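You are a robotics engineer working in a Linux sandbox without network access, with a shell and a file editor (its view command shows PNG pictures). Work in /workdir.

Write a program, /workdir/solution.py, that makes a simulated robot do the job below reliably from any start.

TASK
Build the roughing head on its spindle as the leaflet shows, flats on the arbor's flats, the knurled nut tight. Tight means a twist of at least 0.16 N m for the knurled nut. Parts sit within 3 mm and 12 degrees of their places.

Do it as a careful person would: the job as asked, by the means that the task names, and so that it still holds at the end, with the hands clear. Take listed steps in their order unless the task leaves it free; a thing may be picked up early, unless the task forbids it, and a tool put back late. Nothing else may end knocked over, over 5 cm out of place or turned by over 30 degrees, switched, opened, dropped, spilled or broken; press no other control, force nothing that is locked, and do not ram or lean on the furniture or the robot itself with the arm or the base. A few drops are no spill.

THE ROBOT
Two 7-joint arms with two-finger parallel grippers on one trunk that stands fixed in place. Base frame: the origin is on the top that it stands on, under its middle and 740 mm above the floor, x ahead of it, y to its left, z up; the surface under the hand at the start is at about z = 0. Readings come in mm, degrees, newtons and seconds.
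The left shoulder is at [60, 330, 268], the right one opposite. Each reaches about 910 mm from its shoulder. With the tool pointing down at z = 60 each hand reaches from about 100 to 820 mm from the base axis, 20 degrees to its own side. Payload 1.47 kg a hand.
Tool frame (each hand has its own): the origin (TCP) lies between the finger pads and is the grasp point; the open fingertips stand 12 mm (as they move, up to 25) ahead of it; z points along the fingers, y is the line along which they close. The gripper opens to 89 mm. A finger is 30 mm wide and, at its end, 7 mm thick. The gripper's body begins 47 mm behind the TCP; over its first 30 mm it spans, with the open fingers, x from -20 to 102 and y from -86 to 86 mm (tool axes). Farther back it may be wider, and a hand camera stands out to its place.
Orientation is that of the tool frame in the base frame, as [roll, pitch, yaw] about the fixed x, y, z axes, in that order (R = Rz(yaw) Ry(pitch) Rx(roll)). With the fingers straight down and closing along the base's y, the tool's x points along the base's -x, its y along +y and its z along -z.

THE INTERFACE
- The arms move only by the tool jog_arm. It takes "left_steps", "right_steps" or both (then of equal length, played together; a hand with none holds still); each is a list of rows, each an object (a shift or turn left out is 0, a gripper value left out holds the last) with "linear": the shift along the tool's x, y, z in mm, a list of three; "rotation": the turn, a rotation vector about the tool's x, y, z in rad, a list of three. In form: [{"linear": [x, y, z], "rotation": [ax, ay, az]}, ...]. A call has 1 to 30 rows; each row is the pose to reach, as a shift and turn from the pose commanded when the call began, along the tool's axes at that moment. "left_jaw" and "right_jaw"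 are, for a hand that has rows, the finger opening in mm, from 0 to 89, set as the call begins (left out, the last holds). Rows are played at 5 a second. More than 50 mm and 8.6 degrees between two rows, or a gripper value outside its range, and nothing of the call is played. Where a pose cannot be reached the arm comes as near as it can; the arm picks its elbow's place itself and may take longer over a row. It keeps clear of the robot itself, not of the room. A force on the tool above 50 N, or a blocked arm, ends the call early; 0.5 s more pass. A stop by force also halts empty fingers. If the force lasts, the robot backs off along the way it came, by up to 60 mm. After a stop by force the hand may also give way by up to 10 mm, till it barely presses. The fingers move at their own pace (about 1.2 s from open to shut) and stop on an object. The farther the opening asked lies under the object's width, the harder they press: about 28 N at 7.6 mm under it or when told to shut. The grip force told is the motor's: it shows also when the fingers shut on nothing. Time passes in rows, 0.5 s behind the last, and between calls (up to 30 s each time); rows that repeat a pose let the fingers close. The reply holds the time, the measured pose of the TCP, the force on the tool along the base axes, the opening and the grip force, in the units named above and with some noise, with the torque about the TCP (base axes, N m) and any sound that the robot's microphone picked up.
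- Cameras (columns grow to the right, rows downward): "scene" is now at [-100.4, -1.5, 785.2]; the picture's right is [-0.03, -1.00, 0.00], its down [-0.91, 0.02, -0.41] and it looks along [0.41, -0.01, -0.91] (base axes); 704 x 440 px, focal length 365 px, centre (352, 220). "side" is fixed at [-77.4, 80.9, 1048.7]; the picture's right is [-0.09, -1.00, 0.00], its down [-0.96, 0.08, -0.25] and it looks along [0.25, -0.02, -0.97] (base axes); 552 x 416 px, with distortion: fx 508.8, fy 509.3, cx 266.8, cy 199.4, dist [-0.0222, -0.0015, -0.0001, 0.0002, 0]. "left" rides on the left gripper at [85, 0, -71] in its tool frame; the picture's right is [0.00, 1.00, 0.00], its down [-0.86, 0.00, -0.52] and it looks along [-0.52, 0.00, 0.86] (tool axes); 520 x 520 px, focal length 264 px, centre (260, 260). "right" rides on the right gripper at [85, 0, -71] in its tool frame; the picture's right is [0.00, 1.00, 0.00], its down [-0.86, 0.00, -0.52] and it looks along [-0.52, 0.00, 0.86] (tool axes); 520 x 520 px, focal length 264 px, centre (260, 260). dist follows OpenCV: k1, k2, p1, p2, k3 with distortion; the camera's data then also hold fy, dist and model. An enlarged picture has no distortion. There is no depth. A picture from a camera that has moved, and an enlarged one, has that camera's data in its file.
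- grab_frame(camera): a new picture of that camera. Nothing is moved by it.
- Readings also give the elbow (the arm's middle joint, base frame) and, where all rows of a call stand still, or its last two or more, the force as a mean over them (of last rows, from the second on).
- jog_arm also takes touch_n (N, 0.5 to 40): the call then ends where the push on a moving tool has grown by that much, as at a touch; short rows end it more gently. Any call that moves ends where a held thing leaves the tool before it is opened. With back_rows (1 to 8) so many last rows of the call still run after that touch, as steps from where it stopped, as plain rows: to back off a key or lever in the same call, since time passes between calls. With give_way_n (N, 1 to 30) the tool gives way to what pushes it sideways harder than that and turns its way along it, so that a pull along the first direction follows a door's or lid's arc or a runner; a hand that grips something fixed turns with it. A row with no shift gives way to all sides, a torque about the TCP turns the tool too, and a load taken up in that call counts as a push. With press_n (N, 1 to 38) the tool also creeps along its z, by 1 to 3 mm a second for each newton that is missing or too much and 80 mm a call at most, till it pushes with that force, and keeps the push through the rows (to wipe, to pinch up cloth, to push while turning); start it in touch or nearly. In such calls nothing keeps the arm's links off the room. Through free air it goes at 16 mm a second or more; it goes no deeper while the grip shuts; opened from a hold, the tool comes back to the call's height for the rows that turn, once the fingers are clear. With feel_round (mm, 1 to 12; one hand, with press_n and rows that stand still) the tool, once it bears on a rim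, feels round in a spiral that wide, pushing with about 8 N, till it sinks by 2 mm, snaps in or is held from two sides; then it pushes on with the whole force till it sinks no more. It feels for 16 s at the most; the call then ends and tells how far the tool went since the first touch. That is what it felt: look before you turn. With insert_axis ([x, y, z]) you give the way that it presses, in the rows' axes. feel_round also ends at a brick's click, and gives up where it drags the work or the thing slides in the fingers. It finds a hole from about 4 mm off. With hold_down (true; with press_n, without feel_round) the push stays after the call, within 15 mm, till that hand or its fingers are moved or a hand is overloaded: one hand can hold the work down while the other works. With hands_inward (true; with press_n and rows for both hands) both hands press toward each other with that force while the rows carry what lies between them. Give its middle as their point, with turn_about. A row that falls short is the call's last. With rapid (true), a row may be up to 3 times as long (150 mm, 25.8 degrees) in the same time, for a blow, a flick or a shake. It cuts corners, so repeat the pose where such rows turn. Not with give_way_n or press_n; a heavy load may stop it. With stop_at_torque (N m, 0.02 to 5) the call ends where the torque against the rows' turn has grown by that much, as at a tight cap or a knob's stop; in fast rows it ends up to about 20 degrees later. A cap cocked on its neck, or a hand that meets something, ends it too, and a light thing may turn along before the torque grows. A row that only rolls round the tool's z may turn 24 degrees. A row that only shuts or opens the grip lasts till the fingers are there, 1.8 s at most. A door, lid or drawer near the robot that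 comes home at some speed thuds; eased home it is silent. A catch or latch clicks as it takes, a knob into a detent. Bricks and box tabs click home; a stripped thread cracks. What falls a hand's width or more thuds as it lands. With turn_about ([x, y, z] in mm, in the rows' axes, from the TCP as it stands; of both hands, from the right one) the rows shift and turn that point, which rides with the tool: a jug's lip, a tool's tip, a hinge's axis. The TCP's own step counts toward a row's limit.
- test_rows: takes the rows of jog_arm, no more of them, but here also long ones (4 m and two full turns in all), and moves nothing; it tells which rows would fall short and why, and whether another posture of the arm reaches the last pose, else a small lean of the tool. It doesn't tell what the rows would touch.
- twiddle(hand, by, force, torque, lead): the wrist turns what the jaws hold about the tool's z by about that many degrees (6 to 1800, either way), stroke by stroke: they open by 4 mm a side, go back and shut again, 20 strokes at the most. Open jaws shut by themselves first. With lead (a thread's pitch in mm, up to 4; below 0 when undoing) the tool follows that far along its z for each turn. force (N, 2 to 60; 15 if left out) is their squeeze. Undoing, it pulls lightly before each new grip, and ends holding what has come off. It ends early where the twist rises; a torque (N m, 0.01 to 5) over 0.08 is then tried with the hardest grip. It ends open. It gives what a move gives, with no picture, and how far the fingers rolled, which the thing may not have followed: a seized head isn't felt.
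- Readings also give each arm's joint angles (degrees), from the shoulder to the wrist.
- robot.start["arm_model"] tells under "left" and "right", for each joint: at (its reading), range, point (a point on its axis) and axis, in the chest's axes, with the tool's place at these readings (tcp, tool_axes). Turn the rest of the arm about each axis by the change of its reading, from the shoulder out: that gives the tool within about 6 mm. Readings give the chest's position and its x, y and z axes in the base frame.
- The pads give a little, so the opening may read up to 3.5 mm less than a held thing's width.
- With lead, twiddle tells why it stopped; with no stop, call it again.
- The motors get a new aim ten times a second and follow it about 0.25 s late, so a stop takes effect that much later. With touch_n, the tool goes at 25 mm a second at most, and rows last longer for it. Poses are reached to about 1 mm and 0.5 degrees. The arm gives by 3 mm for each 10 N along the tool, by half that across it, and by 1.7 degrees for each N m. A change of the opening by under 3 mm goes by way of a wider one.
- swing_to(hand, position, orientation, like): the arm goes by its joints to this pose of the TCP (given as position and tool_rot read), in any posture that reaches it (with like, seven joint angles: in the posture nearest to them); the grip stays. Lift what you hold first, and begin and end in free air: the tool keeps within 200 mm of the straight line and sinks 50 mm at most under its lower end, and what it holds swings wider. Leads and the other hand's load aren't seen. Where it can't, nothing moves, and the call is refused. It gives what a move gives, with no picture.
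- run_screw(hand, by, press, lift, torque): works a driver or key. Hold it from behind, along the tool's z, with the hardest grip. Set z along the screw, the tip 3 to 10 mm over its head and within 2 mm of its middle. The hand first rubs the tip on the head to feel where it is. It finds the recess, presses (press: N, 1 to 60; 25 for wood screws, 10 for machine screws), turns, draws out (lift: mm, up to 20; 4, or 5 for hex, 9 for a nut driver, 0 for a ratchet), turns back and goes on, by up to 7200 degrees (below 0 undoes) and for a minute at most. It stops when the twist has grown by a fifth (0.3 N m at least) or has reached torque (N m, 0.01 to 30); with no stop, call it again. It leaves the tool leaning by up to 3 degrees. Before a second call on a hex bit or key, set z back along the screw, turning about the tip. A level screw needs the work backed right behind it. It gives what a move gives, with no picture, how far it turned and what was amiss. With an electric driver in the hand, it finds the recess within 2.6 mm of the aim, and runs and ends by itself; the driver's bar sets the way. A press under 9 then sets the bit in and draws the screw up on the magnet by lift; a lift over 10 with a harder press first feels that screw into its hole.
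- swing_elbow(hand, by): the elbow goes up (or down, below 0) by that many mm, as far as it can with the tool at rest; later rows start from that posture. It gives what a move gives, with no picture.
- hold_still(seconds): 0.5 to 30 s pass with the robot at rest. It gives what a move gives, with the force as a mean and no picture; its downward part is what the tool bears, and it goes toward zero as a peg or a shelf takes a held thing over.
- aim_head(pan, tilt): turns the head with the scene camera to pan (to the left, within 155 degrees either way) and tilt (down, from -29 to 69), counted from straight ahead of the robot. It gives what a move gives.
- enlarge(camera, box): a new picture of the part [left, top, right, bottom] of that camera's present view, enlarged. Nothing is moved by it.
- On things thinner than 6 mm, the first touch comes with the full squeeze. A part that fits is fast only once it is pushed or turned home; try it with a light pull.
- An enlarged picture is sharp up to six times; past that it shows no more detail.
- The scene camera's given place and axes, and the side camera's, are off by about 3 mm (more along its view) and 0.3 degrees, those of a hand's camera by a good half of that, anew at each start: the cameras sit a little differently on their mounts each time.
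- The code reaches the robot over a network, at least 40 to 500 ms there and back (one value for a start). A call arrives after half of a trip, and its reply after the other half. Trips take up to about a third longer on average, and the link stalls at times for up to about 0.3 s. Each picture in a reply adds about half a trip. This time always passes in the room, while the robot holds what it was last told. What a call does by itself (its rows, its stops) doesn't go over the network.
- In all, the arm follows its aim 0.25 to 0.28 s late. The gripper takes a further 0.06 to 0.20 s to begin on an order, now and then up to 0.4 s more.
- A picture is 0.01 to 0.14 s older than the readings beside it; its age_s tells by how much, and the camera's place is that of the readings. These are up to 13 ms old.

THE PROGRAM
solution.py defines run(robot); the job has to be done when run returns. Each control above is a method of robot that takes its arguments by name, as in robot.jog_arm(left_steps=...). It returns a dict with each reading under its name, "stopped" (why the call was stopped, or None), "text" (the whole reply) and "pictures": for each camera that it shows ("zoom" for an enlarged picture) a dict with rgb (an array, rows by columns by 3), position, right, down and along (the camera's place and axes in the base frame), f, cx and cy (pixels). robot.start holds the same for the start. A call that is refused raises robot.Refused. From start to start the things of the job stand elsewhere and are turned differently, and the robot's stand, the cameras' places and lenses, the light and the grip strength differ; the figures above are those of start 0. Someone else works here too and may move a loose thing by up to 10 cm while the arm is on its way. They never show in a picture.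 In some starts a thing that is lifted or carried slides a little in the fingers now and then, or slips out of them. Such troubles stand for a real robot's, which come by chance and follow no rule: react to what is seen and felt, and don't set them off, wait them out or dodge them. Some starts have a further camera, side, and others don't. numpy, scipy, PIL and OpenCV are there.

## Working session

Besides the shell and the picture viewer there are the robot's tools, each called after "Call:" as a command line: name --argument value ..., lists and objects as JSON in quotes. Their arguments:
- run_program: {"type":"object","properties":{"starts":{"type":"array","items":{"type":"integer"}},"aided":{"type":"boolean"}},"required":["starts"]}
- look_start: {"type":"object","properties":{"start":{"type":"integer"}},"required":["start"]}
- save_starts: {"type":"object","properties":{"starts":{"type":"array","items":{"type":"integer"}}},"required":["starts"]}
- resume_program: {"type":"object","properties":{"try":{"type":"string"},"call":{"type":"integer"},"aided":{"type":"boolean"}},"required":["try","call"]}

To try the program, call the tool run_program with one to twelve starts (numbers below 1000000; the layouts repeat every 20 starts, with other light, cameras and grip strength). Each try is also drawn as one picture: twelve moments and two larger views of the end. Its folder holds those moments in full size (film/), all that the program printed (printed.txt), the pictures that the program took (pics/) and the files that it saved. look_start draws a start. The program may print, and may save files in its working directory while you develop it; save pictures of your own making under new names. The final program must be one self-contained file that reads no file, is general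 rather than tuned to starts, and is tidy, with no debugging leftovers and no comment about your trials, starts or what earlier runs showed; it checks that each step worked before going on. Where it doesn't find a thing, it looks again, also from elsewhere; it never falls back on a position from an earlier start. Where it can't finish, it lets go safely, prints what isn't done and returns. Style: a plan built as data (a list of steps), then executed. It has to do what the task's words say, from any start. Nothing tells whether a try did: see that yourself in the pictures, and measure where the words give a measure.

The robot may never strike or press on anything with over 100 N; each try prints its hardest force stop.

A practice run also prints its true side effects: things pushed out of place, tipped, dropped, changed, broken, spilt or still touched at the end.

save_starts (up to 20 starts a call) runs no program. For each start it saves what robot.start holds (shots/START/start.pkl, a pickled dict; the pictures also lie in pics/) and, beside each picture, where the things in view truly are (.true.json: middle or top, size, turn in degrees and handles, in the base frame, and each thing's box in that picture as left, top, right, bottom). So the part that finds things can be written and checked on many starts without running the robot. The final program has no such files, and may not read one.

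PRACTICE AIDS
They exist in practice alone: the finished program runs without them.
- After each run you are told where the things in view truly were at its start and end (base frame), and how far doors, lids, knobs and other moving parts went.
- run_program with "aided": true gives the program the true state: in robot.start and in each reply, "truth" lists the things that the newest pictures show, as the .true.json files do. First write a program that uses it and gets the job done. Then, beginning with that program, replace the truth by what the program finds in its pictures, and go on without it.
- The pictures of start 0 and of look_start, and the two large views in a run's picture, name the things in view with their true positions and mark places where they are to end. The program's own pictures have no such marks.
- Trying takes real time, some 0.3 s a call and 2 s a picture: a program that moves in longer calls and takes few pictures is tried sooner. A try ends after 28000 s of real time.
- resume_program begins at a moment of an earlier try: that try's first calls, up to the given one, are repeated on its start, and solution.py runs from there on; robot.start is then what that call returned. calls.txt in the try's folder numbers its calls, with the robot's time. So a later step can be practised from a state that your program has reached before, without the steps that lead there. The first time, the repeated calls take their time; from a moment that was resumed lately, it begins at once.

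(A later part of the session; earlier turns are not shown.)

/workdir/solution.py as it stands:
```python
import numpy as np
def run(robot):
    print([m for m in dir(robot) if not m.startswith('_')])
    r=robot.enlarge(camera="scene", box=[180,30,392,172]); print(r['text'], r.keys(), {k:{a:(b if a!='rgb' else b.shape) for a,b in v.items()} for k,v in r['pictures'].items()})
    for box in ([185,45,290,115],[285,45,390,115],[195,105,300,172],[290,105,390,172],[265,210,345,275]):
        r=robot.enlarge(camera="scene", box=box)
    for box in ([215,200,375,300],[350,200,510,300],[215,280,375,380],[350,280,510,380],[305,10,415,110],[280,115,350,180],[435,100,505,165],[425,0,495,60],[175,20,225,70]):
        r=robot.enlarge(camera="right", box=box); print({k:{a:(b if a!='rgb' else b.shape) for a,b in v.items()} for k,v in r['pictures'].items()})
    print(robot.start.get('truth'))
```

```bash
cd /workdir; ls -R runs/002_start0; head -c 1500 runs/002_start0/printed.txt; cat runs/002_start0/calls.txt; python -c "
import cv2,numpy as np,glob
fs=sorted(glob.glob('runs/002_start0/pics/*zoom.png'))
print([(f,cv2.imread(f).shape) for f in fs])
ims=[cv2.imread(f) for f in fs]
def pad(i,h,w):
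    o=np.zeros((h,w,3),np.uint8);o[:i.shape[0],:i.shape[1]]=i[:h,:w];return o
cv2.imwrite('v/a.png',np.vstack([np.hstack([pad(i,520,704) for i in ims[k:k+2]]) for k in (1,3)]))
cv2.imwrite('v/b.png',np.vstack([np.hstack([pad(i,520,520) for i in x]) for x in (ims[10:13],ims[13:15]+[ims[5]])]))
"
```

```text
runs/002_start0:
calls.txt
film
film.png
pics
printed.txt
solution.py

runs/002_start0/film:
00_0s.png
01_0s.png
02_0s.png
03_0s.png
04_0s.png
05_0s.png
06_2s.png
07_2s.png
08_2s.png
09_2s.png
10_2s.png
11_2s.png

runs/002_start0/pics:
000_left.json
000_left.png
000_right.json
000_right.png
000_scene.json
000_scene.png
000_side.json
000_side.png
001_zoom.json
001_zoom.png
002_zoom.json
002_zoom.png
003_zoom.json
003_zoom.png
004_zoom.json
004_zoom.png
005_zoom.json
005_zoom.png
006_zoom.json
006_zoom.png
007_zoom.json
007_zoom.png
008_zoom.json
008_zoom.png
009_zoom.json
009_zoom.png
010_zoom.json
010_zoom.png
011_zoom.json
011_zoom.png
012_zoom.json
012_zoom.png
013_zoom.json
013_zoom.png
014_zoom.json
014_zoom.png
015_zoom.json
015_zoom.png
['Refused', 'start']
3.10 times; it has an f, cx and cy of its own dict_keys(['stopped', 'text', '3.10 times; it has an f, cx and cy of its own', 'truth', 'pictures']) {'zoom': {'position': array([-100.4,   -1.5,  785.2]), 'right': array([-0.025 , -0.9997,  0.    ]), 'down': array([-0.9119,  0.0228, -0.4097]), 'along': array([ 0.4096, -0.0102, -0.9122]), 'f': 1131.2, 'cx': 556.5, 'cy': 588.7, 'age_s': 0.033, 'rgb': (440, 704, 3)}}
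{'zoom': {'position': array([232.9, -39. , 474.1]), 'right': array([-3.0e-04,  1.0e+00,  1.3e-03]), 'down': array([ 8.567e-01, -4.000e-04,  5.158e-01]), 'along': array([ 0.5158,  0.0012, -0.8567]), 'f': 858.6, 'cx': 146.2, 'cy': 292.5, 'age_s': 0.042, 'rgb': (520, 520, 3)}}
{'zoom': {'position': array([233. , -39. , 474.1]), 'right': array([-3.0e-04,  1.0e+00,  1.2e-03]), 'down': array([ 8.567e-01, -4.000e-04,  5.158e-01]), 'along': array([ 0.5158,  0.0012, -0.8567]), 'f': 858.6, 'cx': -292.5, 'cy': 292.5, 'age_s': 0.039, 'rgb': (520, 520, 3)}}
{'zoom': {'position': array([233. , -39. , 474.1]), 'right': array([-3.0e-04,  1.0e+00,  1.2e-03]), 'down': array([ 8.567e-01, -4.000e-04,  5.158e-01]), 'along': array([ 0.5158,  0.0012, -0.8567]), 'f': 858.6, 'cx': 146.2, 'cy': 32.5, 'age_s': 0.036, 'rgb': (520, 520, 3)}}
{'zoom': {'position': array([233. , -39. , 474.1]), 'right': array([-3.0e-04,  1.0e+00,  1.2e-03]), 'down': array([ 8.567e-01, -4.000e-04,  5.158e-01]), 'along': array([ 0.5158,  0.0012, -0.8567]), 'f': 858.6, 'cx': -292.5, 'cy': 32.5, 'age1 0.1 s enlarge
2 0.2 s enlarge
3 0.4 s enlarge
4 0.5 s enlarge
5 0.6 s enlarge
6 0.8 s enlarge
7 0.9 s enlarge
8 1.0 s enlarge
9 1.2 s enlarge
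10 1.3 s enlarge
11 1.4 s enlarge
12 1.6 s enlarge
13 1.7 s enlarge
14 1.8 s enlarge
15 2.0 s enlarge
[('runs/002_start0/pics/001_zoom.png', (440, 704, 3)), ('runs/002_start0/pics/002_zoom.png', (440, 704, 3)), ('runs/002_start0/pics/003_zoom.png', (440, 704, 3)), ('runs/002_start0/pics/004_zoom.png', (440, 704, 3)), ('runs/002_start0/pics/005_zoom.png', (440, 704, 3)), ('runs/002_start0/pics/006_zoom.png', (440, 704, 3)), ('runs/002_start0/pics/007_zoom.png', (520, 520, 3)), ('runs/002_start0/pics/008_zoom.png', (520, 520, 3)), ('runs/002_start0/pics/009_zoom.png', (520, 520, 3)), ('runs/002_start0/pics/010_zoom.png', (520, 520, 3)), ('runs/002_start0/pics/011_zoom.png', (520, 520, 3)), ('runs/002_start0/pics/012_zoom.png', (520, 520, 3)), ('runs/002_start0/pics/013_zoom.png', (520, 520, 3)), ('runs/002_start0/pics/014_zoom.png', (520, 520, 3)), ('runs/002_start0/pics/015_zoom.png', (520, 520, 3))]
```

View /workdir/v/a.png

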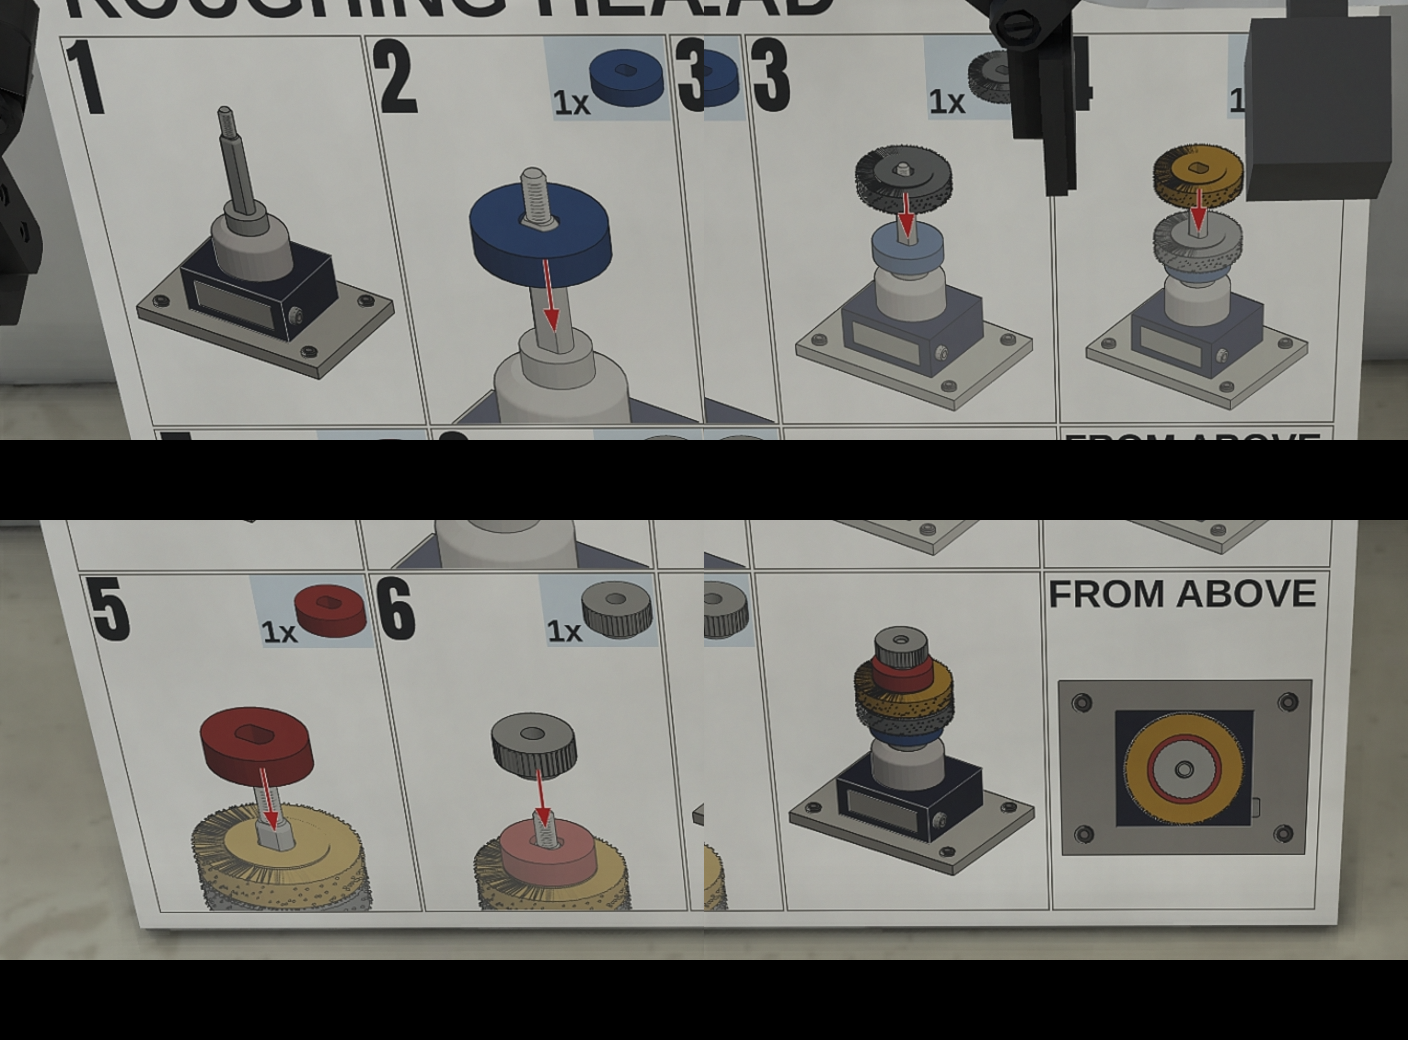

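View /workdir/v/b.png

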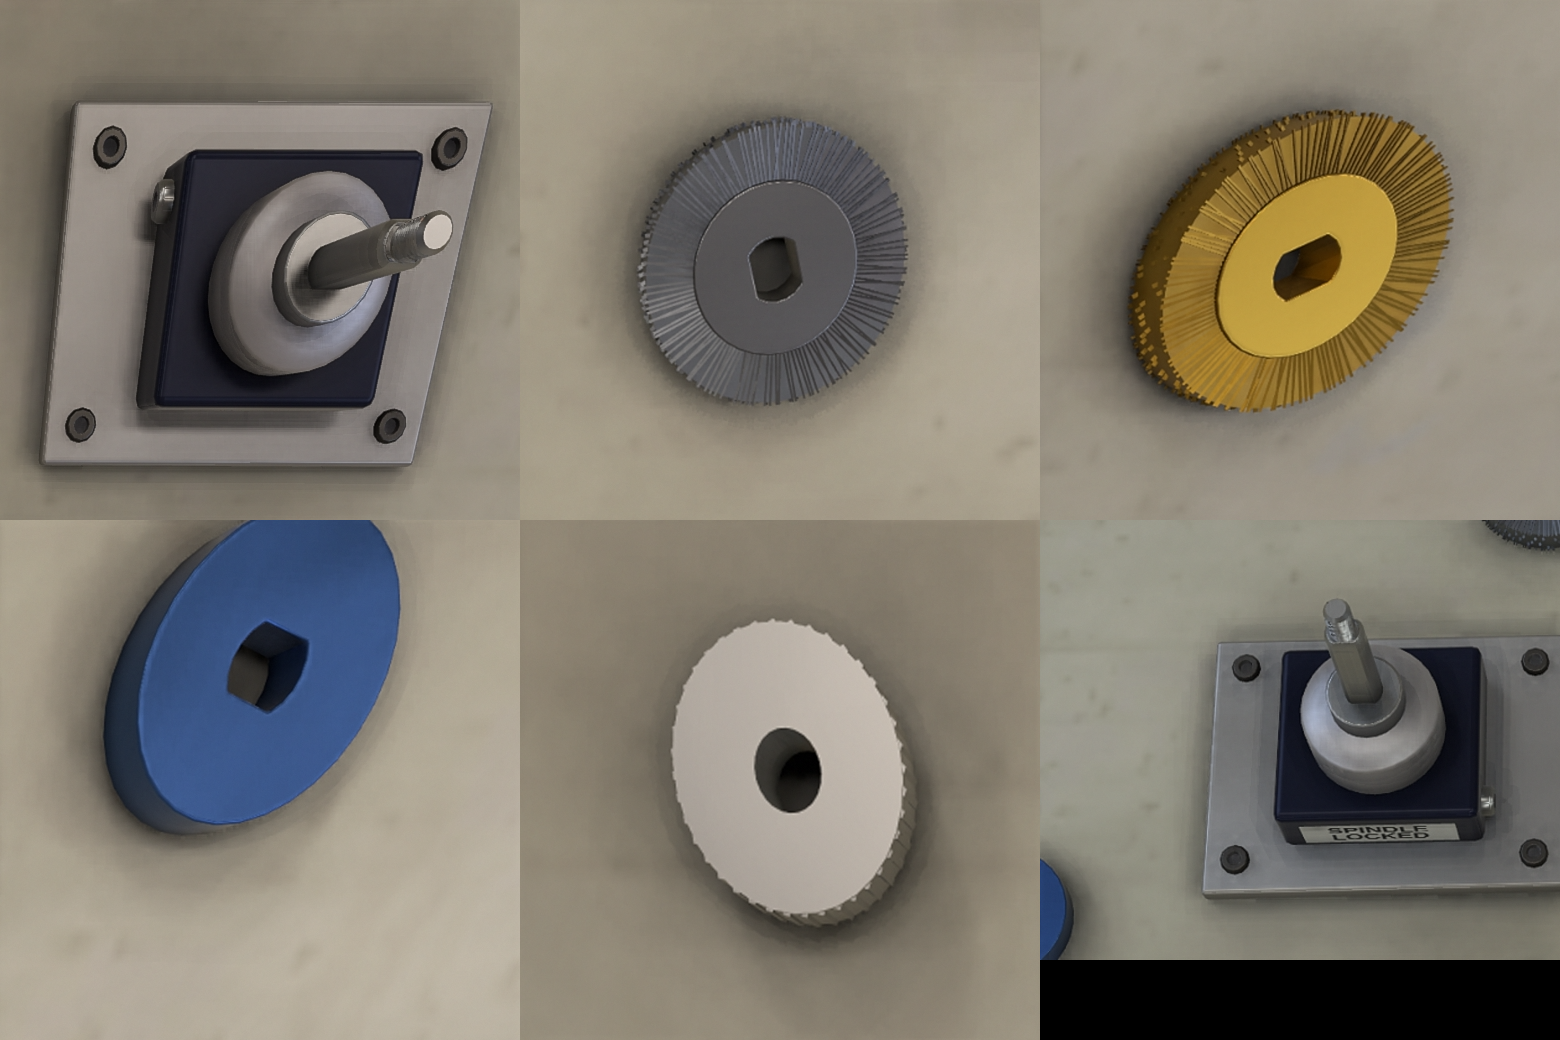

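```bash
cd /workdir; cat > base.py <<'EOF'
import numpy as np, pickle
from scipy.spatial.transform import Rotation as Rot
def pose(r,h):
    return np.array(r[h+'_position'],float), Rot.from_euler('xyz',r[h+'_tool_rot'],degrees=True).as_matrix()
def down(yaw):
    a=np.radians(yaw); x=np.array([np.cos(a),np.sin(a),0]); z=np.array([0,0,-1.]); return np.c_[x,np.cross(z,x),z]
def proj(c,P):
    d=np.asarray(P,float)-c['position']; z=d@c['along']
    return np.stack([c['cx']+c['f']*(d@c['right'])/z, c['cy']+c['f']*(d@c['down'])/z],-1)
def back(c,uv,z):
    uv=np.asarray(uv,float)
    d=np.array(c['along'])+np.multiply.outer((uv[...,0]-c['cx'])/c['f'],c['right'])+np.multiply.outer((uv[...,1]-c['cy'])/c['f'],c['down'])
    return c['position']+d*((z-c['position'][2])/d[...,2])[...,None]
class A:
    def __init__(s,robot):
        s.robot=robot; s.r=robot.start; s.log=[]
    def rows(s,h,p,R,step=40,ang=7):
        p0,R0=pose(s.r,h); d=R0.T@(np.array(p)-p0); w=Rot.from_matrix(R0.T@R).as_rotvec()
        n=int(max(1,np.ceil(np.linalg.norm(d)/step),np.ceil(np.degrees(np.linalg.norm(w))/ang)))
        return [dict(linear=(d*k/n).tolist(),rotation=(w*k/n).tolist()) for k in range(1,n+1)]
    def go(s,h,p,R,jaw=None,step=40,ang=7,**kw):
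        rows=s.rows(h,p,R,step,ang)
        if jaw is not None: kw[h+'_jaw']=jaw
        if len(rows)>30:
            s.jog(h,rows[:30],**kw); return s.go(h,p,R,jaw,step,ang)
        s.jog(h,rows,**kw)
        p1,R1=pose(s.r,h); print('go',np.round(p,1),'err',np.round(p1-p,2),np.round(np.degrees(Rot.from_matrix(R1@R.T).as_rotvec()),2),s.r['stopped'],s.r[h+'_ft_force'],s.r[h+'_torque'],s.r[h+'_opening'],s.r[h+'_joint angles'],s.r['time'])
        return s.r
    def jog(s,h,rows,**kw):
        s.r=s.robot.jog_arm(**{h+'_steps':rows},**kw); return s.r
    def cam(s,h):
        p,R=pose(s.r,h)
        return dict(position=p+R@[85,0,-71],right=R@[0,1,0],down=R@[-.8567,0,-.5158],along=R@[-.5158,0,.8567],f=s.robot.start['pictures'][h]['f'],cx=260,cy=260)
    def zoom(s,h,P,mm,tag=''):
        c=s.cam(h); u,v=proj(c,P); r=max(43.4,mm*c['f']/((np.array(P)-c['position'])@c['along']))
        z=s.robot.enlarge(camera=h,box=[int(u-r),int(v-r),int(u-r)+int(2*r+1),int(v-r)+int(2*r+1)])
        pic=z['pictures']['zoom']; s.log.append(dict(tag=tag,pic=pic,hand=h,pose=pose(s.r,h),opening=s.r[h+'_opening'],truth=z.get('truth'))); return pic
    def save(s,name='log.pkl'):
        pickle.dump(s.log,open(name,'wb'))
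EOF
python -c "
from base import *
s=pickle.load(open('shots/0/start.pkl','rb'))
c=s['pictures']['right']
import json
z=json.load(open('runs/002_start0/pics/011_zoom.json')); z={k:np.array(v) for k,v in z.items()}
z2=json.load(open('runs/002_start0/pics/006_zoom.json')); z2={k:np.array(v) for k,v in z2.items()}
print(back(z,[[77,103],[491,103],[411,462],[45,462]],8))
for h in range(120,160,5): print(h,back(z,[436,230],h),back(z2,[297,92],h))
"
cat base.py > solution.py; cat >> solution.py <<'EOF'
def run(robot):
    a=A(robot); h='right'
    S=np.array([195,108,0.])
    a.go(h,[300,0,300],down(180))
    print(a.r['text'],list(a.r['pictures']),list(a.r))
    a.go('left',[300,450,342],down(180))
    for yaw in (180,225,270,315,135,90):
        R=down(yaw)
        try:
            t=robot.test_rows(right_steps=a.rows(h,S+[0,0,200],R,400,60)); print(t['text'], list(t))
        except robot.Refused as e: print('ref',e)
        a.go(h,S+[0,0,200],R)
        a.go(h,S+[0,0,200],R)
        a.zoom(h,S+[0,0,135],15,'tip')
        a.zoom(h,S+[0,0,100],45,'arbor')
        a.zoom(h,S+[0,0,40],90,'all')
        if yaw==315: a.go(h,S+[0,0,200],down(225))
    a.save()
EOF
```

```text
[[147.52859302  43.97444364   8.        ]
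 [147.46731912 161.82253734   8.        ]
 [235.25851702 161.69349331   8.        ]
 [235.29305361  44.23542822   8.        ]]
120 [189.82228599 107.51848782 120.        ] [193.20872547 100.86335424 120.        ]
125 [190.43196848 105.44960209 125.        ] [191.0018048  100.09393636 125.        ]
130 [191.04165097 103.38071635 130.        ] [188.79488413  99.32451849 130.        ]
135 [191.65133346 101.31183062 135.        ] [186.58796347  98.55510061 135.        ]
140 [192.26101595  99.24294488 140.        ] [184.3810428   97.78568273 140.        ]
145 [192.87069845  97.17405914 145.        ] [182.17412213  97.01626486 145.        ]
150 [193.48038094  95.10517341 150.        ] [179.96720147  96.24684698 150.        ]
155 [194.09006343  93.03628767 155.        ] [177.7602808   95.47742911 155.        ]
```

```bash
cd /workdir; sed -i 's/S=np.array(\[195,108,0.\])/S=np.array([191,103,0.])/' solution.py
```

```text
(no output)
```

Call:
run_program --starts '[0]' --aided true

```text
start 0: the program ran to its end; ended at 29 s after 39 calls; force stops 0; side effects: none; picture: runs/003_start0/film.png
truly, at the start (base frame, mm): back flange middle [139.0, 224.0, 6.0], turned -109.0 degrees; steel wire wheel middle [299.0, 47.0, 7.0], turned -162.0 degrees; brass wire wheel middle [275.0, 293.0, 7.0], turned -64.0 degrees; front flange middle [51.0, -160.0, 6.0], turned 101.0 degrees; knurled nut middle [166.0, -123.0, 8.0], turned 132.0 degrees; leaflet middle [497.0, 119.0, 133.0], turned -91.0 degrees
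truly, at the end (base frame, mm): back flange middle [139.0, 224.0, 6.0], turned -109.0 degrees; steel wire wheel middle [299.0, 47.0, 7.0], turned -162.0 degrees; brass wire wheel middle [275.0, 293.0, 7.0], turned -64.0 degrees; front flange middle [51.0, -160.0, 6.0], turned 101.0 degrees; knurled nut middle [166.0, -123.0, 8.0], turned 132.0 degrees; leaflet middle [497.0, 119.0, 133.0], turned -91.0 degrees
rr [-1.3  1.1  0. ] [-0.  0.  0.] None [-0.3, 0.0, -0.2] [0.01, 0.0, 0.02] 88.9 [53.2, -1.5, 20.0, 123.3, 0.6, 58.0, -107.1] 7.5
every row is in reach ['stopped', 'text', 'every row is in reach', 'truth', 'pictures']
go [191. 103. 200.] err [ 1.2 -0.3 -0.1] [ 0.07  0.07 -0.1 ] None [0.0, -0.2, -0.2] [0.01, 0.0, 0.01] 88.9 [53.1, -1.6, 19.8, 123.5, 0.7, 58.0, -152.4] 9.9
go [191. 103. 200.] err [ 0.  -0.3 -1.5] [ 0.07  0.07 -0.1 ] None [0.0, -0.9, 0.6] [-0.02, -0.02, 0.02] 88.9 [53.2, -1.5, 19.8, 123.6, 0.7, 57.8, -152.3] 10.7
every row is in reach ['stopped', 'text', 'every row is in reach', 'truth', 'pictures']
go [191. 103. 200.] err [0.  1.  0.4] [0.1 0.  0.2] None [0.5, -0.8, 0.0] [-0.03, -0.02, 0.06] 88.9 [167.7, -36.5, -82.2, 120.8, -38.8, 69.9, -167.5] 15.1
go [191. 103. 200.] err [-0.4 -0.4  0.4] [ 0.  -0.   0.1] None [-0.5, -1.0, -0.3] [-0.01, 0.01, -0.02] 88.9 [167.3, -36.4, -81.9, 121.0, -38.8, 69.9, -167.3] 15.9
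right hand would fall short: row 1 (row 1: joint 1, 7 at its end (1 is at the shoulder); short by 1.0 mm and 22.0 degrees; another posture of the arm reaches the last pose) ['stopped', 'text', 'right hand would fall short', 'truth', 'pictures']
go [191. 103. 200.] err [-0.1 -1.2  0. ] [  0.2   -0.11 -22.2 ] None [0.2, -1.2, -0.1] [-0.02, -0.01, -0.06] 88.9 [175.2, -64.8, -74.5, 118.6, -60.9, 90.5, -175.5] 17.8
go [191. 103. 200.] err [-0.5 -2.4 -0.3] [  0.25  -0.19 -21.7 ] None [-0.4, 0.3, -0.2] [0.03, 0.01, -0.03] 88.9 [175.3, -65.9, -74.0, 118.8, -61.6, 91.3, -175.5] 18.6
go [191. 103. 200.] err [ 0.2  0.1 -0.1] [-0.   -0.14 -0.2 ] None [-0.1, -0.5, -0.1] [0.02, -0.01, -0.03] 88.9 [172.3, -53.8, -78.2, 119.2, -53.1, 81.8, -112.3] 21.6
every row is in reach ['stopped', 'text', 'every row is in reach', 'truth', 'pictures']
go [191. 103. 200.] err [ 0.2 -0.8 -0.3] [ 0.07  0.07 -0.1 ] None [0.4, -0.4, -0.3] [0.03, 0.02, -0.04] 88.9 [166.7, -34.7, -82.2, 121.3, -37.1, 68.7, -33.4] 24.9
go [191. 103. 200.] err [-0.9  0.5  0.2] [-0.07  0.07  0.1 ] None [0.1, 0.5, 0.1] [-0.03, -0.02, -0.02] 88.9 [167.2, -34.6, -82.5, 121.0, -37.0, 68.9, -33.6] 25.7
every row is in reach ['stopped', 'text', 'every row is in reach', 'truth', 'pictures']
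go [191. 103. 200.] err [ 0.6  0.  -0.3] [-0.2  0.  -0.1] None [-0.4, 0.0, 0.8] [0.03, 0.0, -0.01] 88.9 [164.1, -23.5, -83.8, 122.1, -26.4, 63.5, 3.5] 28.2
go [191. 103. 200.] err [ 0.8 -0.1  1.2] [ 0.3 -0.  -0. ] None [-0.5, 0.5, 0.6] [0.03, 0.05, -0.03] 88.9 [162.9, -23.7, -82.7, 122.4, -26.6, 63.1, 3.5] 29.0
```

```bash
cd /workdir; ls runs/003_start0 runs/003_start0/pics | head -30; head -c 2500 runs/003_start0/printed.txt; cat > sheet.py <<'EOF'
import cv2,numpy as np
def sheet(ims,cols,name,size=None,rgb=True):
    ims=[np.ascontiguousarray(i[...,::-1] if rgb and i.ndim==3 else i) for i in ims]
    ims=[cv2.cvtColor(i,cv2.COLOR_GRAY2BGR) if i.ndim==2 else i for i in ims]
    if size: ims=[cv2.resize(i,(size,int(size*i.shape[0]/i.shape[1])),interpolation=cv2.INTER_AREA) for i in ims]
    h=max(i.shape[0] for i in ims); w=max(i.shape[1] for i in ims)
    rows=-(-len(ims)//cols); o=np.zeros((rows*h,cols*w,3),np.uint8)
    for k,i in enumerate(ims): o[k//cols*h:k//cols*h+i.shape[0],k%cols*w:k%cols*w+i.shape[1]]=i
    cv2.imwrite('/workdir/v/'+name+'.png',o)
EOF
python -c "
from sheet import *
import pickle,glob
L=pickle.load(open(glob.glob('runs/003_start0/**/log.pkl',recursive=True)[0],'rb'))
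sheet([l['pic']['rgb'] for l in L if l['tag']=='arbor'],3,'a')
sheet([l['pic']['rgb'] for l in L if l['tag']=='tip'],3,'b')
"
```

```text
runs/003_start0:
calls.txt
film
film.png
log.pkl
pics
printed.txt
solution.py

runs/003_start0/pics:
000_left.json
000_left.png
000_right.json
000_right.png
000_scene.json
000_scene.png
000_side.json
000_side.png
007_zoom.json
007_zoom.png
008_zoom.json
008_zoom.png
009_zoom.json
009_zoom.png
013_zoom.json
013_zoom.png
014_zoom.json
014_zoom.png
016_zoom.json
016_zoom.png
go [300   0 300] err [-0.7 -0.8  0. ] [-0.1  0.   0. ] None [-0.1, 1.1, 0.2] [0.0, 0.0, 0.0] 88.9 [45.6, -14.0, 7.5, 119.6, 1.8, 74.4, -127.6] 1.3
time: 1.3
left_position: [343.2, 310.5, 342.0]
left_tool_rot: [180.0, 0.0, -180.0]
left_ft_force: [-0.1, 0.5, -0.9]
left_torque: [0.0, 0.01, -0.02]
left_opening: 88.9
left_gripper_force: 0.1
left_joint angles: [55.2, -48.3, -31.5, 129.9, -23.0, 93.5, -148.5]
left_elbow: [-27.1, 503.2, 494.5]
right_position: [299.3, -0.8, 300.0]
right_tool_rot: [-179.9, 0.0, 180.0]
right_ft_force: [-0.1, 1.1, 0.2]
right_torque: [0.0, 0.0, 0.0]
right_opening: 88.9
right_gripper_force: 0.1
right_joint angles: [45.6, -14.0, 7.5, 119.6, 1.8, 74.4, -127.6]
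right_elbow: [39.3, -342.5, 564.0]
right joints allow a turn about the tool's z of: [350.0, -50.0]
chest position: [-0.1, -0.1, 268.0]
chest axes: [[1.0, 0.0, 0.0], [0.0, 1.0, 0.0], [0.0, 0.0, 1.0]]
head pan, tilt: [-1.4, 65.8] [] ['stopped', 'text', 'time', 'left_position', 'left_tool_rot', 'left_ft_force', 'left_torque', 'left_opening', 'left_gripper_force', 'left_joint angles', 'left_elbow', 'right_position', 'right_tool_rot', 'right_ft_force', 'right_torque', 'right_opening', 'right_gripper_force', 'right_joint angles', 'right_elbow', "right joints allow a turn about the tool's z of", 'chest position', 'chest axes', 'head pan, tilt', 'truth', 'pictures']
go [300 450 342] err [ 0.   0.9 -0.8] [0. 0. 0.] None [0.0, 0.5, 0.4] [-0.01, -0.03, -0.02] 88.9 [45.4, -62.7, -36.9, 129.9, -33.5, 104.5, -163.1] 3.4
every row is in reach ['stopped', 'text', 'every row is in reach', 'truth', 'pictures']
go [191. 103. 200.] err [ 1.1 -0.1  0.9] [-0.  0.  0.] None [0.3, 0.4, -0.2] [-0.03, 0.02, -0.04] 88.9 [53.1, -1.6, 19.8, 123.3, 0.7, 58.2, -107.4] 5.9
go [191. 103. 200.] err [-1.3  1.1  0. ] [-0.  0.  0.] None [-0.3, 0.0, -0.2] [0.01, 0.0, 0.02] 88.9 [53.2, -1.5, 20.0, 123.3, 0.6, 58.0, -107.1] 7.5
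every row is in reach ['stopped', 'text', 'every row is in reach', 'truth', 'pictures']
go [191. 103. 200.] err [ 1.2 -0.3 -0.1] [ 0.07  0.07 -0.1 ] None [0.0, -0.2, -0.2] [0.01, 0.0, 0.01] 88.9 [53.1, -1.6, 19.8, 123.5, 0.7, 58.0, -152.4] 9.9
go [191. 103. 200.] err [ 0.  -0.3 -1.5] [ 0.07  0.07 -0.1 ] None [0.0, -0.9, 0.6] [-0.02, -0.02, 0.02] 88.9 [53.2, -1.5, 19.8, 123.6, 0.7, 57.8, -152.3] 10.7
every row is in reach ['stopped', 'text', 'every row is in reach', 'truth', 'pictures']
go [191. 103. 200.] err [0.  1.  0.4] [0.1 0.  0.2] None [0.5, -0.8, 0.0] [-0.03, -0.02, 0.06] 88.9 [167.7, -36.5,
```

View /workdir/v/a.png

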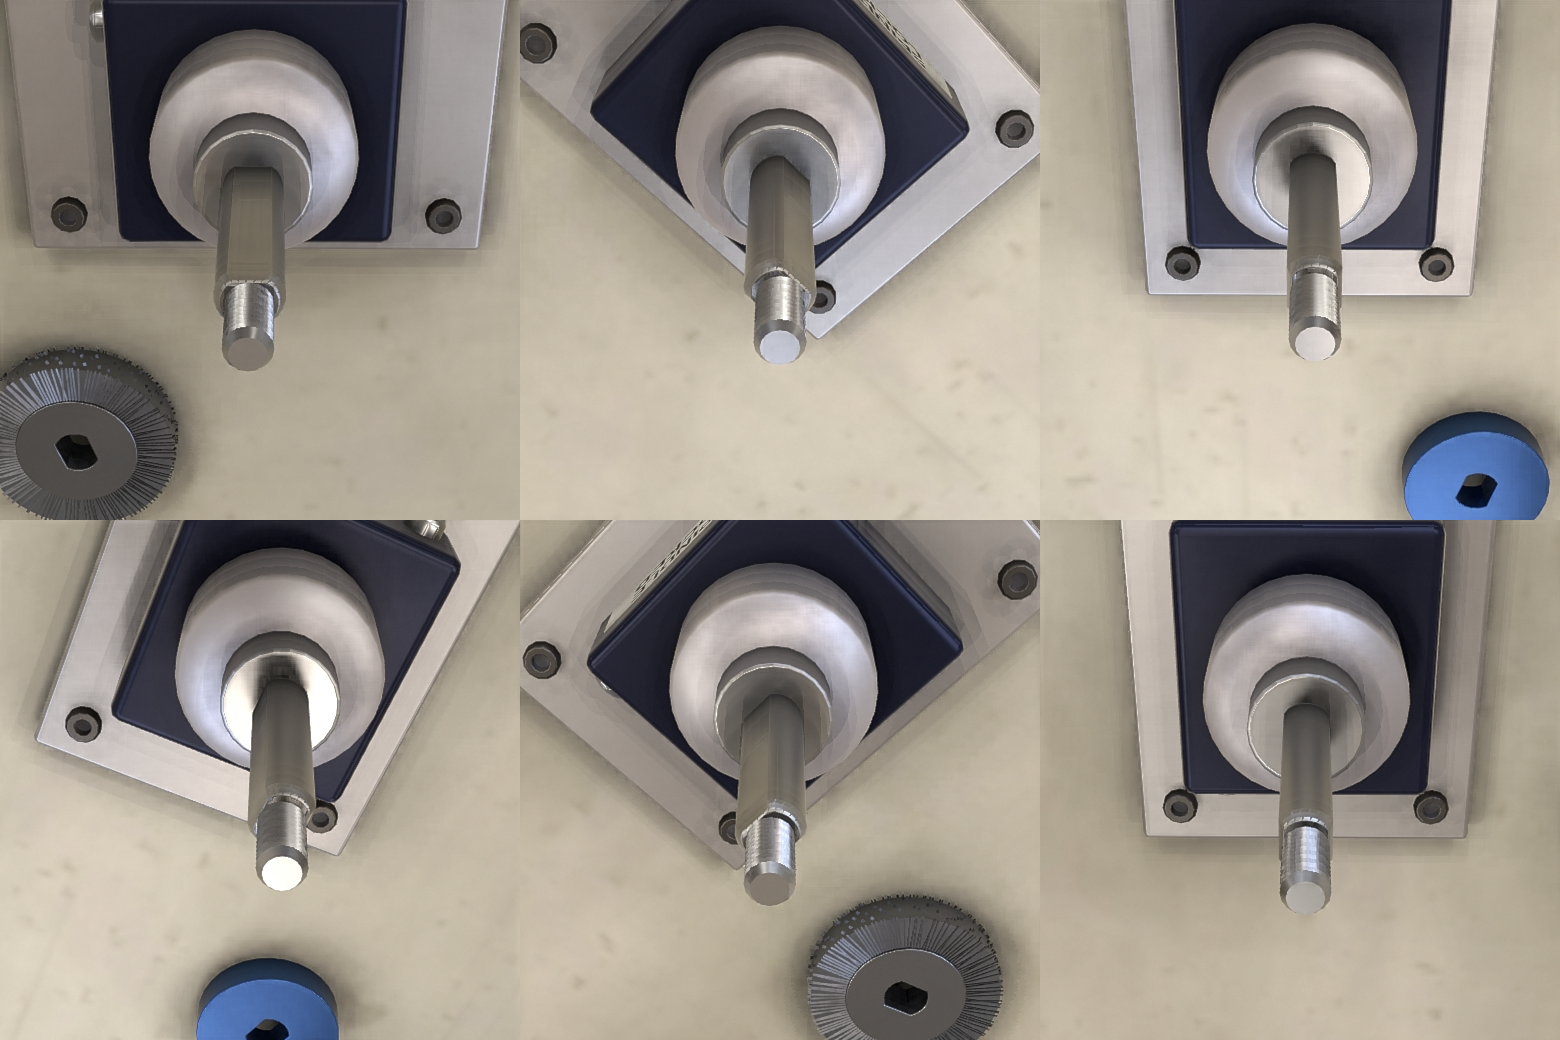

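View /workdir/v/b.png

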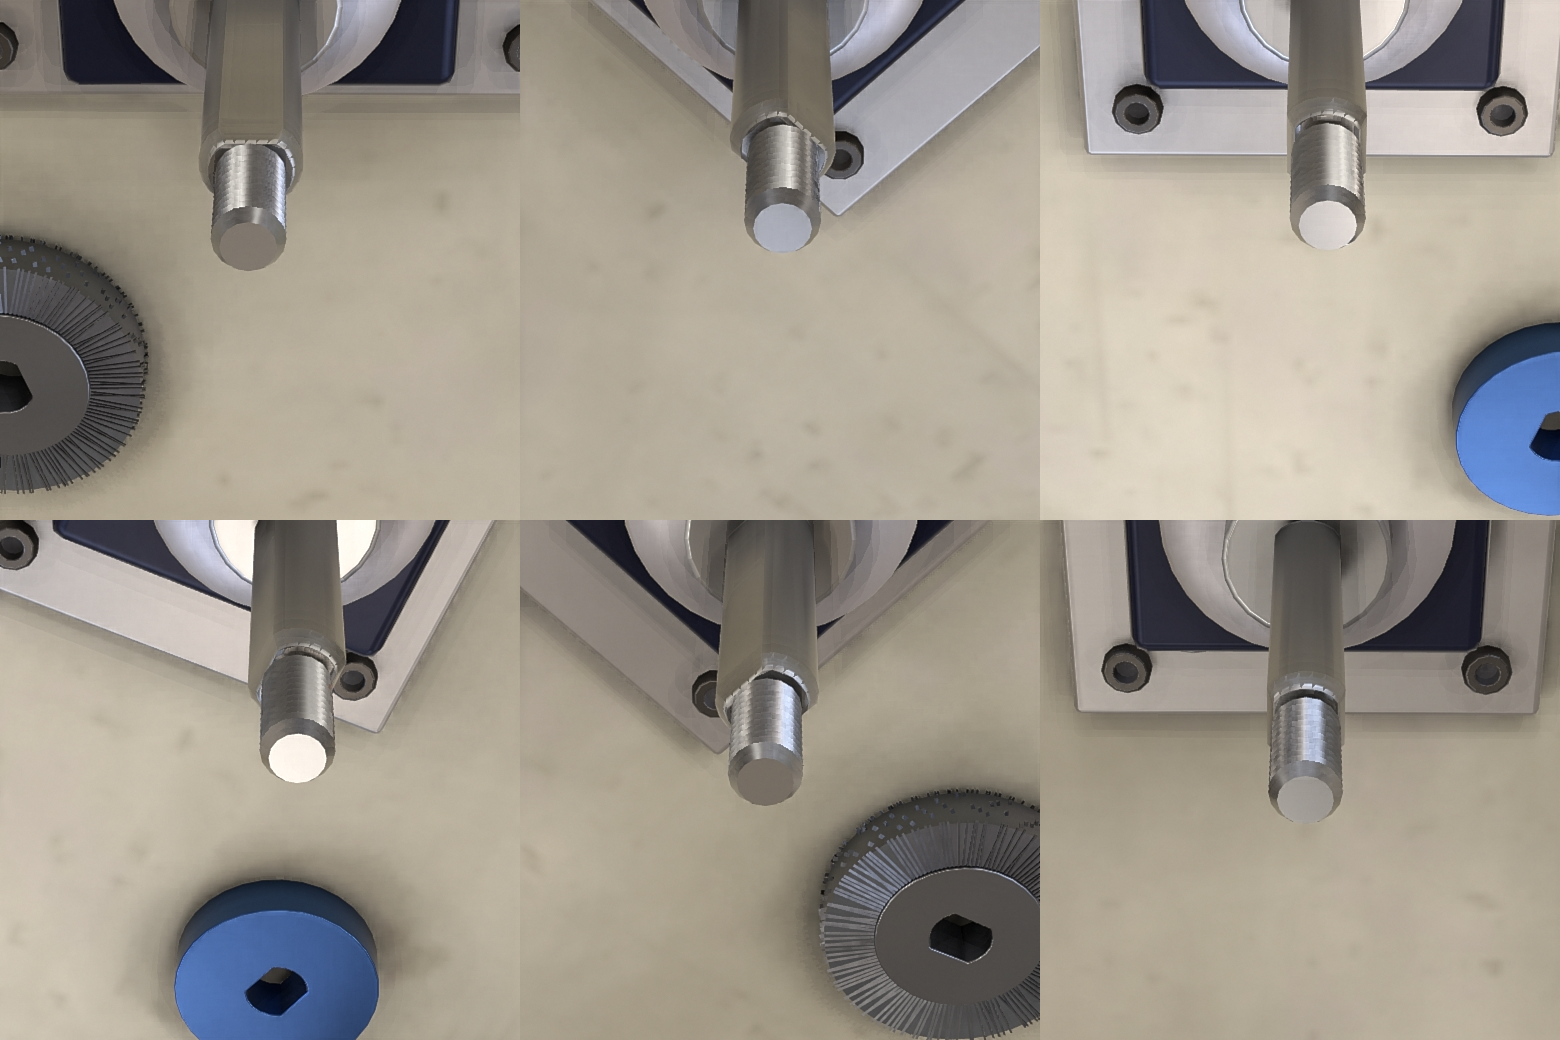

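View /workdir/runs/003_start0/film.png

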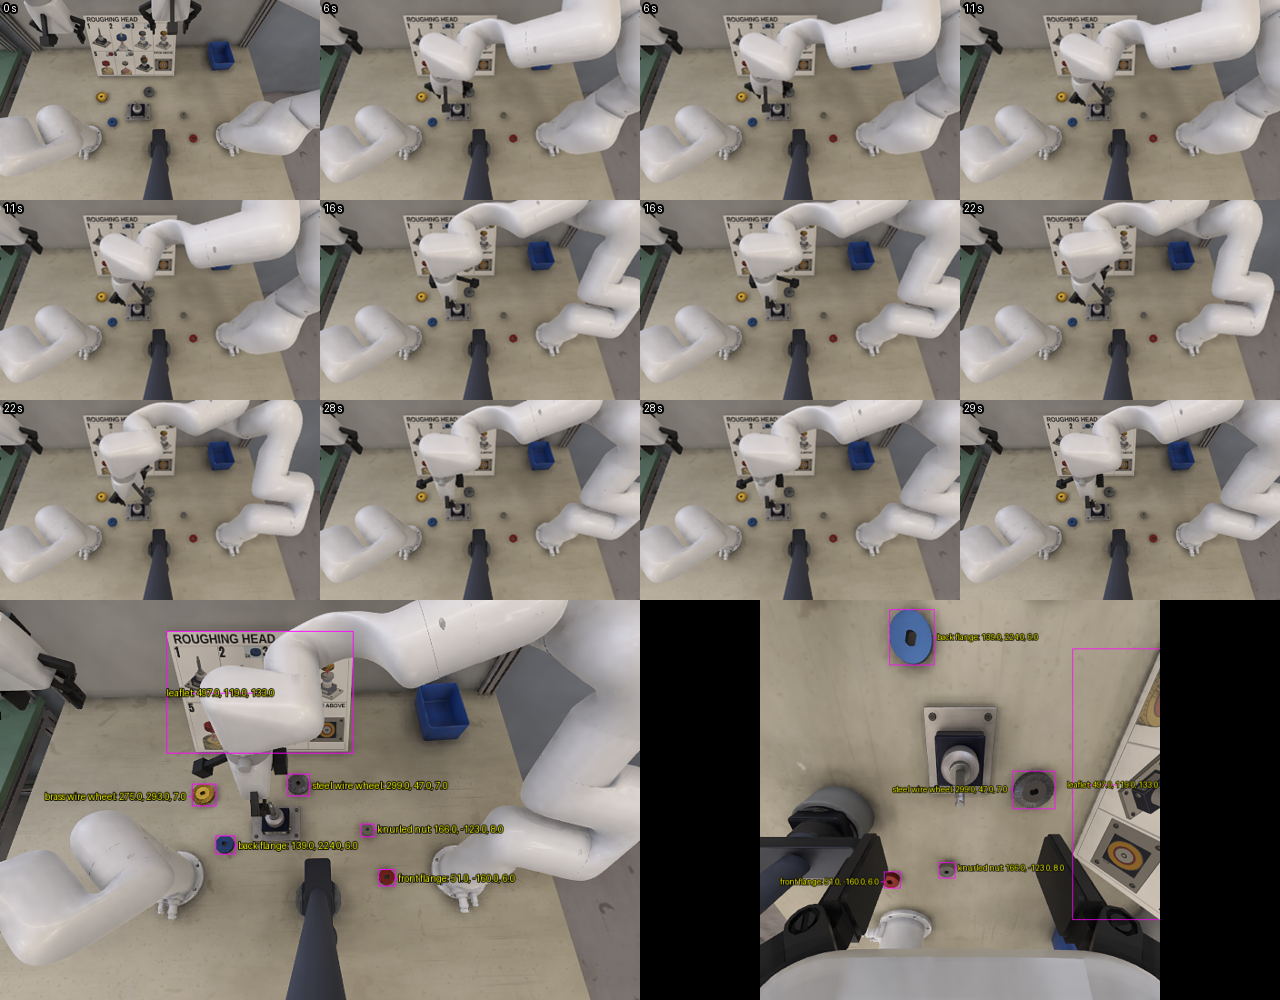

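```bash
cd /workdir; cat base.py > solution.py; cat >> solution.py <<'EOF'
def run(robot):
    a=A(robot); h='right'
    S=np.array([191,103,0.])
    a.go('left',[300,450,342],down(180))
    a.go(h,[250,-60,250],down(180))
    def show(t): print(t,a.r[h+'_position'],a.r[h+'_tool_rot'],a.r[h+'_ft_force'],a.r[h+'_torque'],a.r[h+'_opening'],a.r[h+'_gripper_force'],a.r['stopped'],a.r['time'])
    for k in range(3): a.jog(h,[dict(linear=[0,0,0])]); show('zero')
    for k in range(2): a.r=robot.hold_still(seconds=1); show('hold')
    for k in range(5): a.jog(h,[dict(linear=[0,0.2,0])]); show('y.2')
    for k in range(4): a.jog(h,[dict(linear=[0,0,1])]); show('z1')
    for k in range(4): a.jog(h,[dict(linear=[0,0,5])]); show('z5')
    for k in range(4): a.jog(h,[dict(linear=[0,0,20*(-1)**k])]); show('z20')
    for k in range(3): a.jog(h,[dict(linear=[0,0,10])]*4); show('z10x4')
    for k in range(3): a.jog(h,[dict(rotation=[0,0,.02])]); show('rot')
    for jaw in (89,70,58,44,36,30,5):
        a.go(h,[250,-60,34],down(180),jaw=jaw)
        a.jog(h,[dict(linear=[0,0,0])]*4)
        a.jog(h,[dict(linear=[0,0,k*.8]) for k in range(1,31)],touch_n=3); show('touch %d'%jaw)
        if jaw==89: print(a.r['text'])
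        a.r=robot.hold_still(seconds=.5); show('hold')
    a.go(h,[250,-60,100],down(180),jaw=89)
    a.go(h,[191,-20,110],down(270-20)); a.zoom(h,S+[0,0,80],70,'side'); a.zoom(h,S+[0,0,115],20,'side')
    a.go(h,[250,-60,200],down(180)); a.go(h,[300,103,200],down(120)); a.go(h,[330,-30,200],down(60)); a.go(h,[300,-60,300],down(20));
    a.log.append(dict(tag='pole',pic=robot.grab_frame(camera=h)['pictures'][h]))
    a.save()
EOF
```

```text
(no output)
```

Call:
run_program --starts '[0]' --aided true

```text
start 0: the program crashed; ended at 90 s after 61 calls; force stops 0; side effects: none; picture: runs/004_start0/film.png
truly, at the start (base frame, mm): back flange middle [139.0, 224.0, 6.0], turned -109.0 degrees; steel wire wheel middle [299.0, 47.0, 7.0], turned -162.0 degrees; brass wire wheel middle [275.0, 293.0, 7.0], turned -64.0 degrees; front flange middle [51.0, -160.0, 6.0], turned 101.0 degrees; knurled nut middle [166.0, -123.0, 8.0], turned 132.0 degrees; leaflet middle [497.0, 119.0, 133.0], turned -91.0 degrees
truly, at the end (base frame, mm): back flange middle [139.0, 224.0, 6.0], turned -109.0 degrees; steel wire wheel middle [299.0, 47.0, 7.0], turned -162.0 degrees; brass wire wheel middle [275.0, 293.0, 7.0], turned -64.0 degrees; front flange middle [51.0, -160.0, 6.0], turned 101.0 degrees; knurled nut middle [166.0, -123.0, 8.0], turned 132.0 degrees; leaflet middle [497.0, 119.0, 133.0], turned -91.0 degrees
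] [-0.2, 0.0, 0.3] [-0.01, 0.02, 0.0] 36.1 0.1 stopped in row 14 (right hand): the force on the tool changed by as much as was asked; the commanded pose now lies on the row's line, as far along as the tool got 69.9
hold [249.3, -59.1, 24.6] [180.0, 0.1, 179.9] [0.6, -0.3, 0.9] [0.01, 0.0, 0.0] 36.1 0.0 None 70.9
go [250 -60  34] err [ 0.2 -0.6  0. ] [-0.   0.4  0.4] None [0.4, -0.1, -0.4] [0.04, 0.0, -0.01] 30.1 [44.5, -1.6, 10.3, 157.5, 1.6, 24.3, -127.1] 72.2
touch 30 [250.3, -60.9, 25.1] [180.0, -0.4, -179.6] [-0.6, 0.0, 0.4] [0.01, 0.01, 0.03] 30.1 0.0 stopped in row 13 (right hand): the force on the tool changed by as much as was asked; the commanded pose now lies on the row's line, as far along as the tool got 76.9
hold [250.5, -60.8, 25.1] [180.0, -0.4, -179.6] [0.4, 0.1, -0.1] [0.03, 0.0, -0.05] 30.1 0.0 None 78.0
go [250 -60  34] err [ 0.3  0.  -0.9] [-0.  -0.1 -0.1] None [0.0, -0.8, -1.1] [0.03, -0.01, 0.0] 6.1 [44.4, -1.5, 10.5, 157.7, 0.5, 23.7, -125.4] 79.3
touch 5 [249.2, -59.5, 25.1] [180.0, 0.1, 179.9] [-0.6, 0.4, -1.1] [-0.04, 0.0, -0.01] 6.1 0.1 stopped in row 14 (right hand): the force on the tool changed by as much as was asked; the commanded pose now lies on the row's line, as far along as the tool got 84.1
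hold [249.2, -59.5, 25.1] [180.0, 0.1, 179.9] [0.2, -0.1, 0.1] [-0.01, -0.03, -0.02] 6.1 0.0 None 85.2
go [250 -60 100] err [ 2.   2.4 -0.8] [-0.1  0.  -0.2] None [0.2, 0.7, -0.1] [-0.01, 0.0, -0.04] 88.7 [44.9, -13.6, 10.4, 154.7, 3.8, 38.8, -127.8] 86.7
go [191 -20 110] err [-2.  -2.5  0.7] [-0.2  -0.25  0.4 ] None [-0.3, -0.4, -0.4] [0.01, 0.01, 0.03] 88.7 [90.5, -16.4, -23.9, 153.8, -10.4, 41.8, -175.2] 89.5
Traceback (most recent call last):
  File "solution.py", line 61, in run
    a.go(h,[191,-20,110],down(270-20)); a.zoom(h,S+[0,0,80],70,'side'); a.zoom(h,S+[0,0,115],20,'side')
                                        ~~~~~~^^^^^^^^^^^^^^^^^^^^^^^^
  File "solution.py", line 36, in zoom
    z=s.robot.enlarge(camera=h,box=[int(u-r),int(v-r),int(u-r)+int(2*r+1),int(v-r)+int(2*r+1)])
Refused: 525 is not a number from 0 to 520
```

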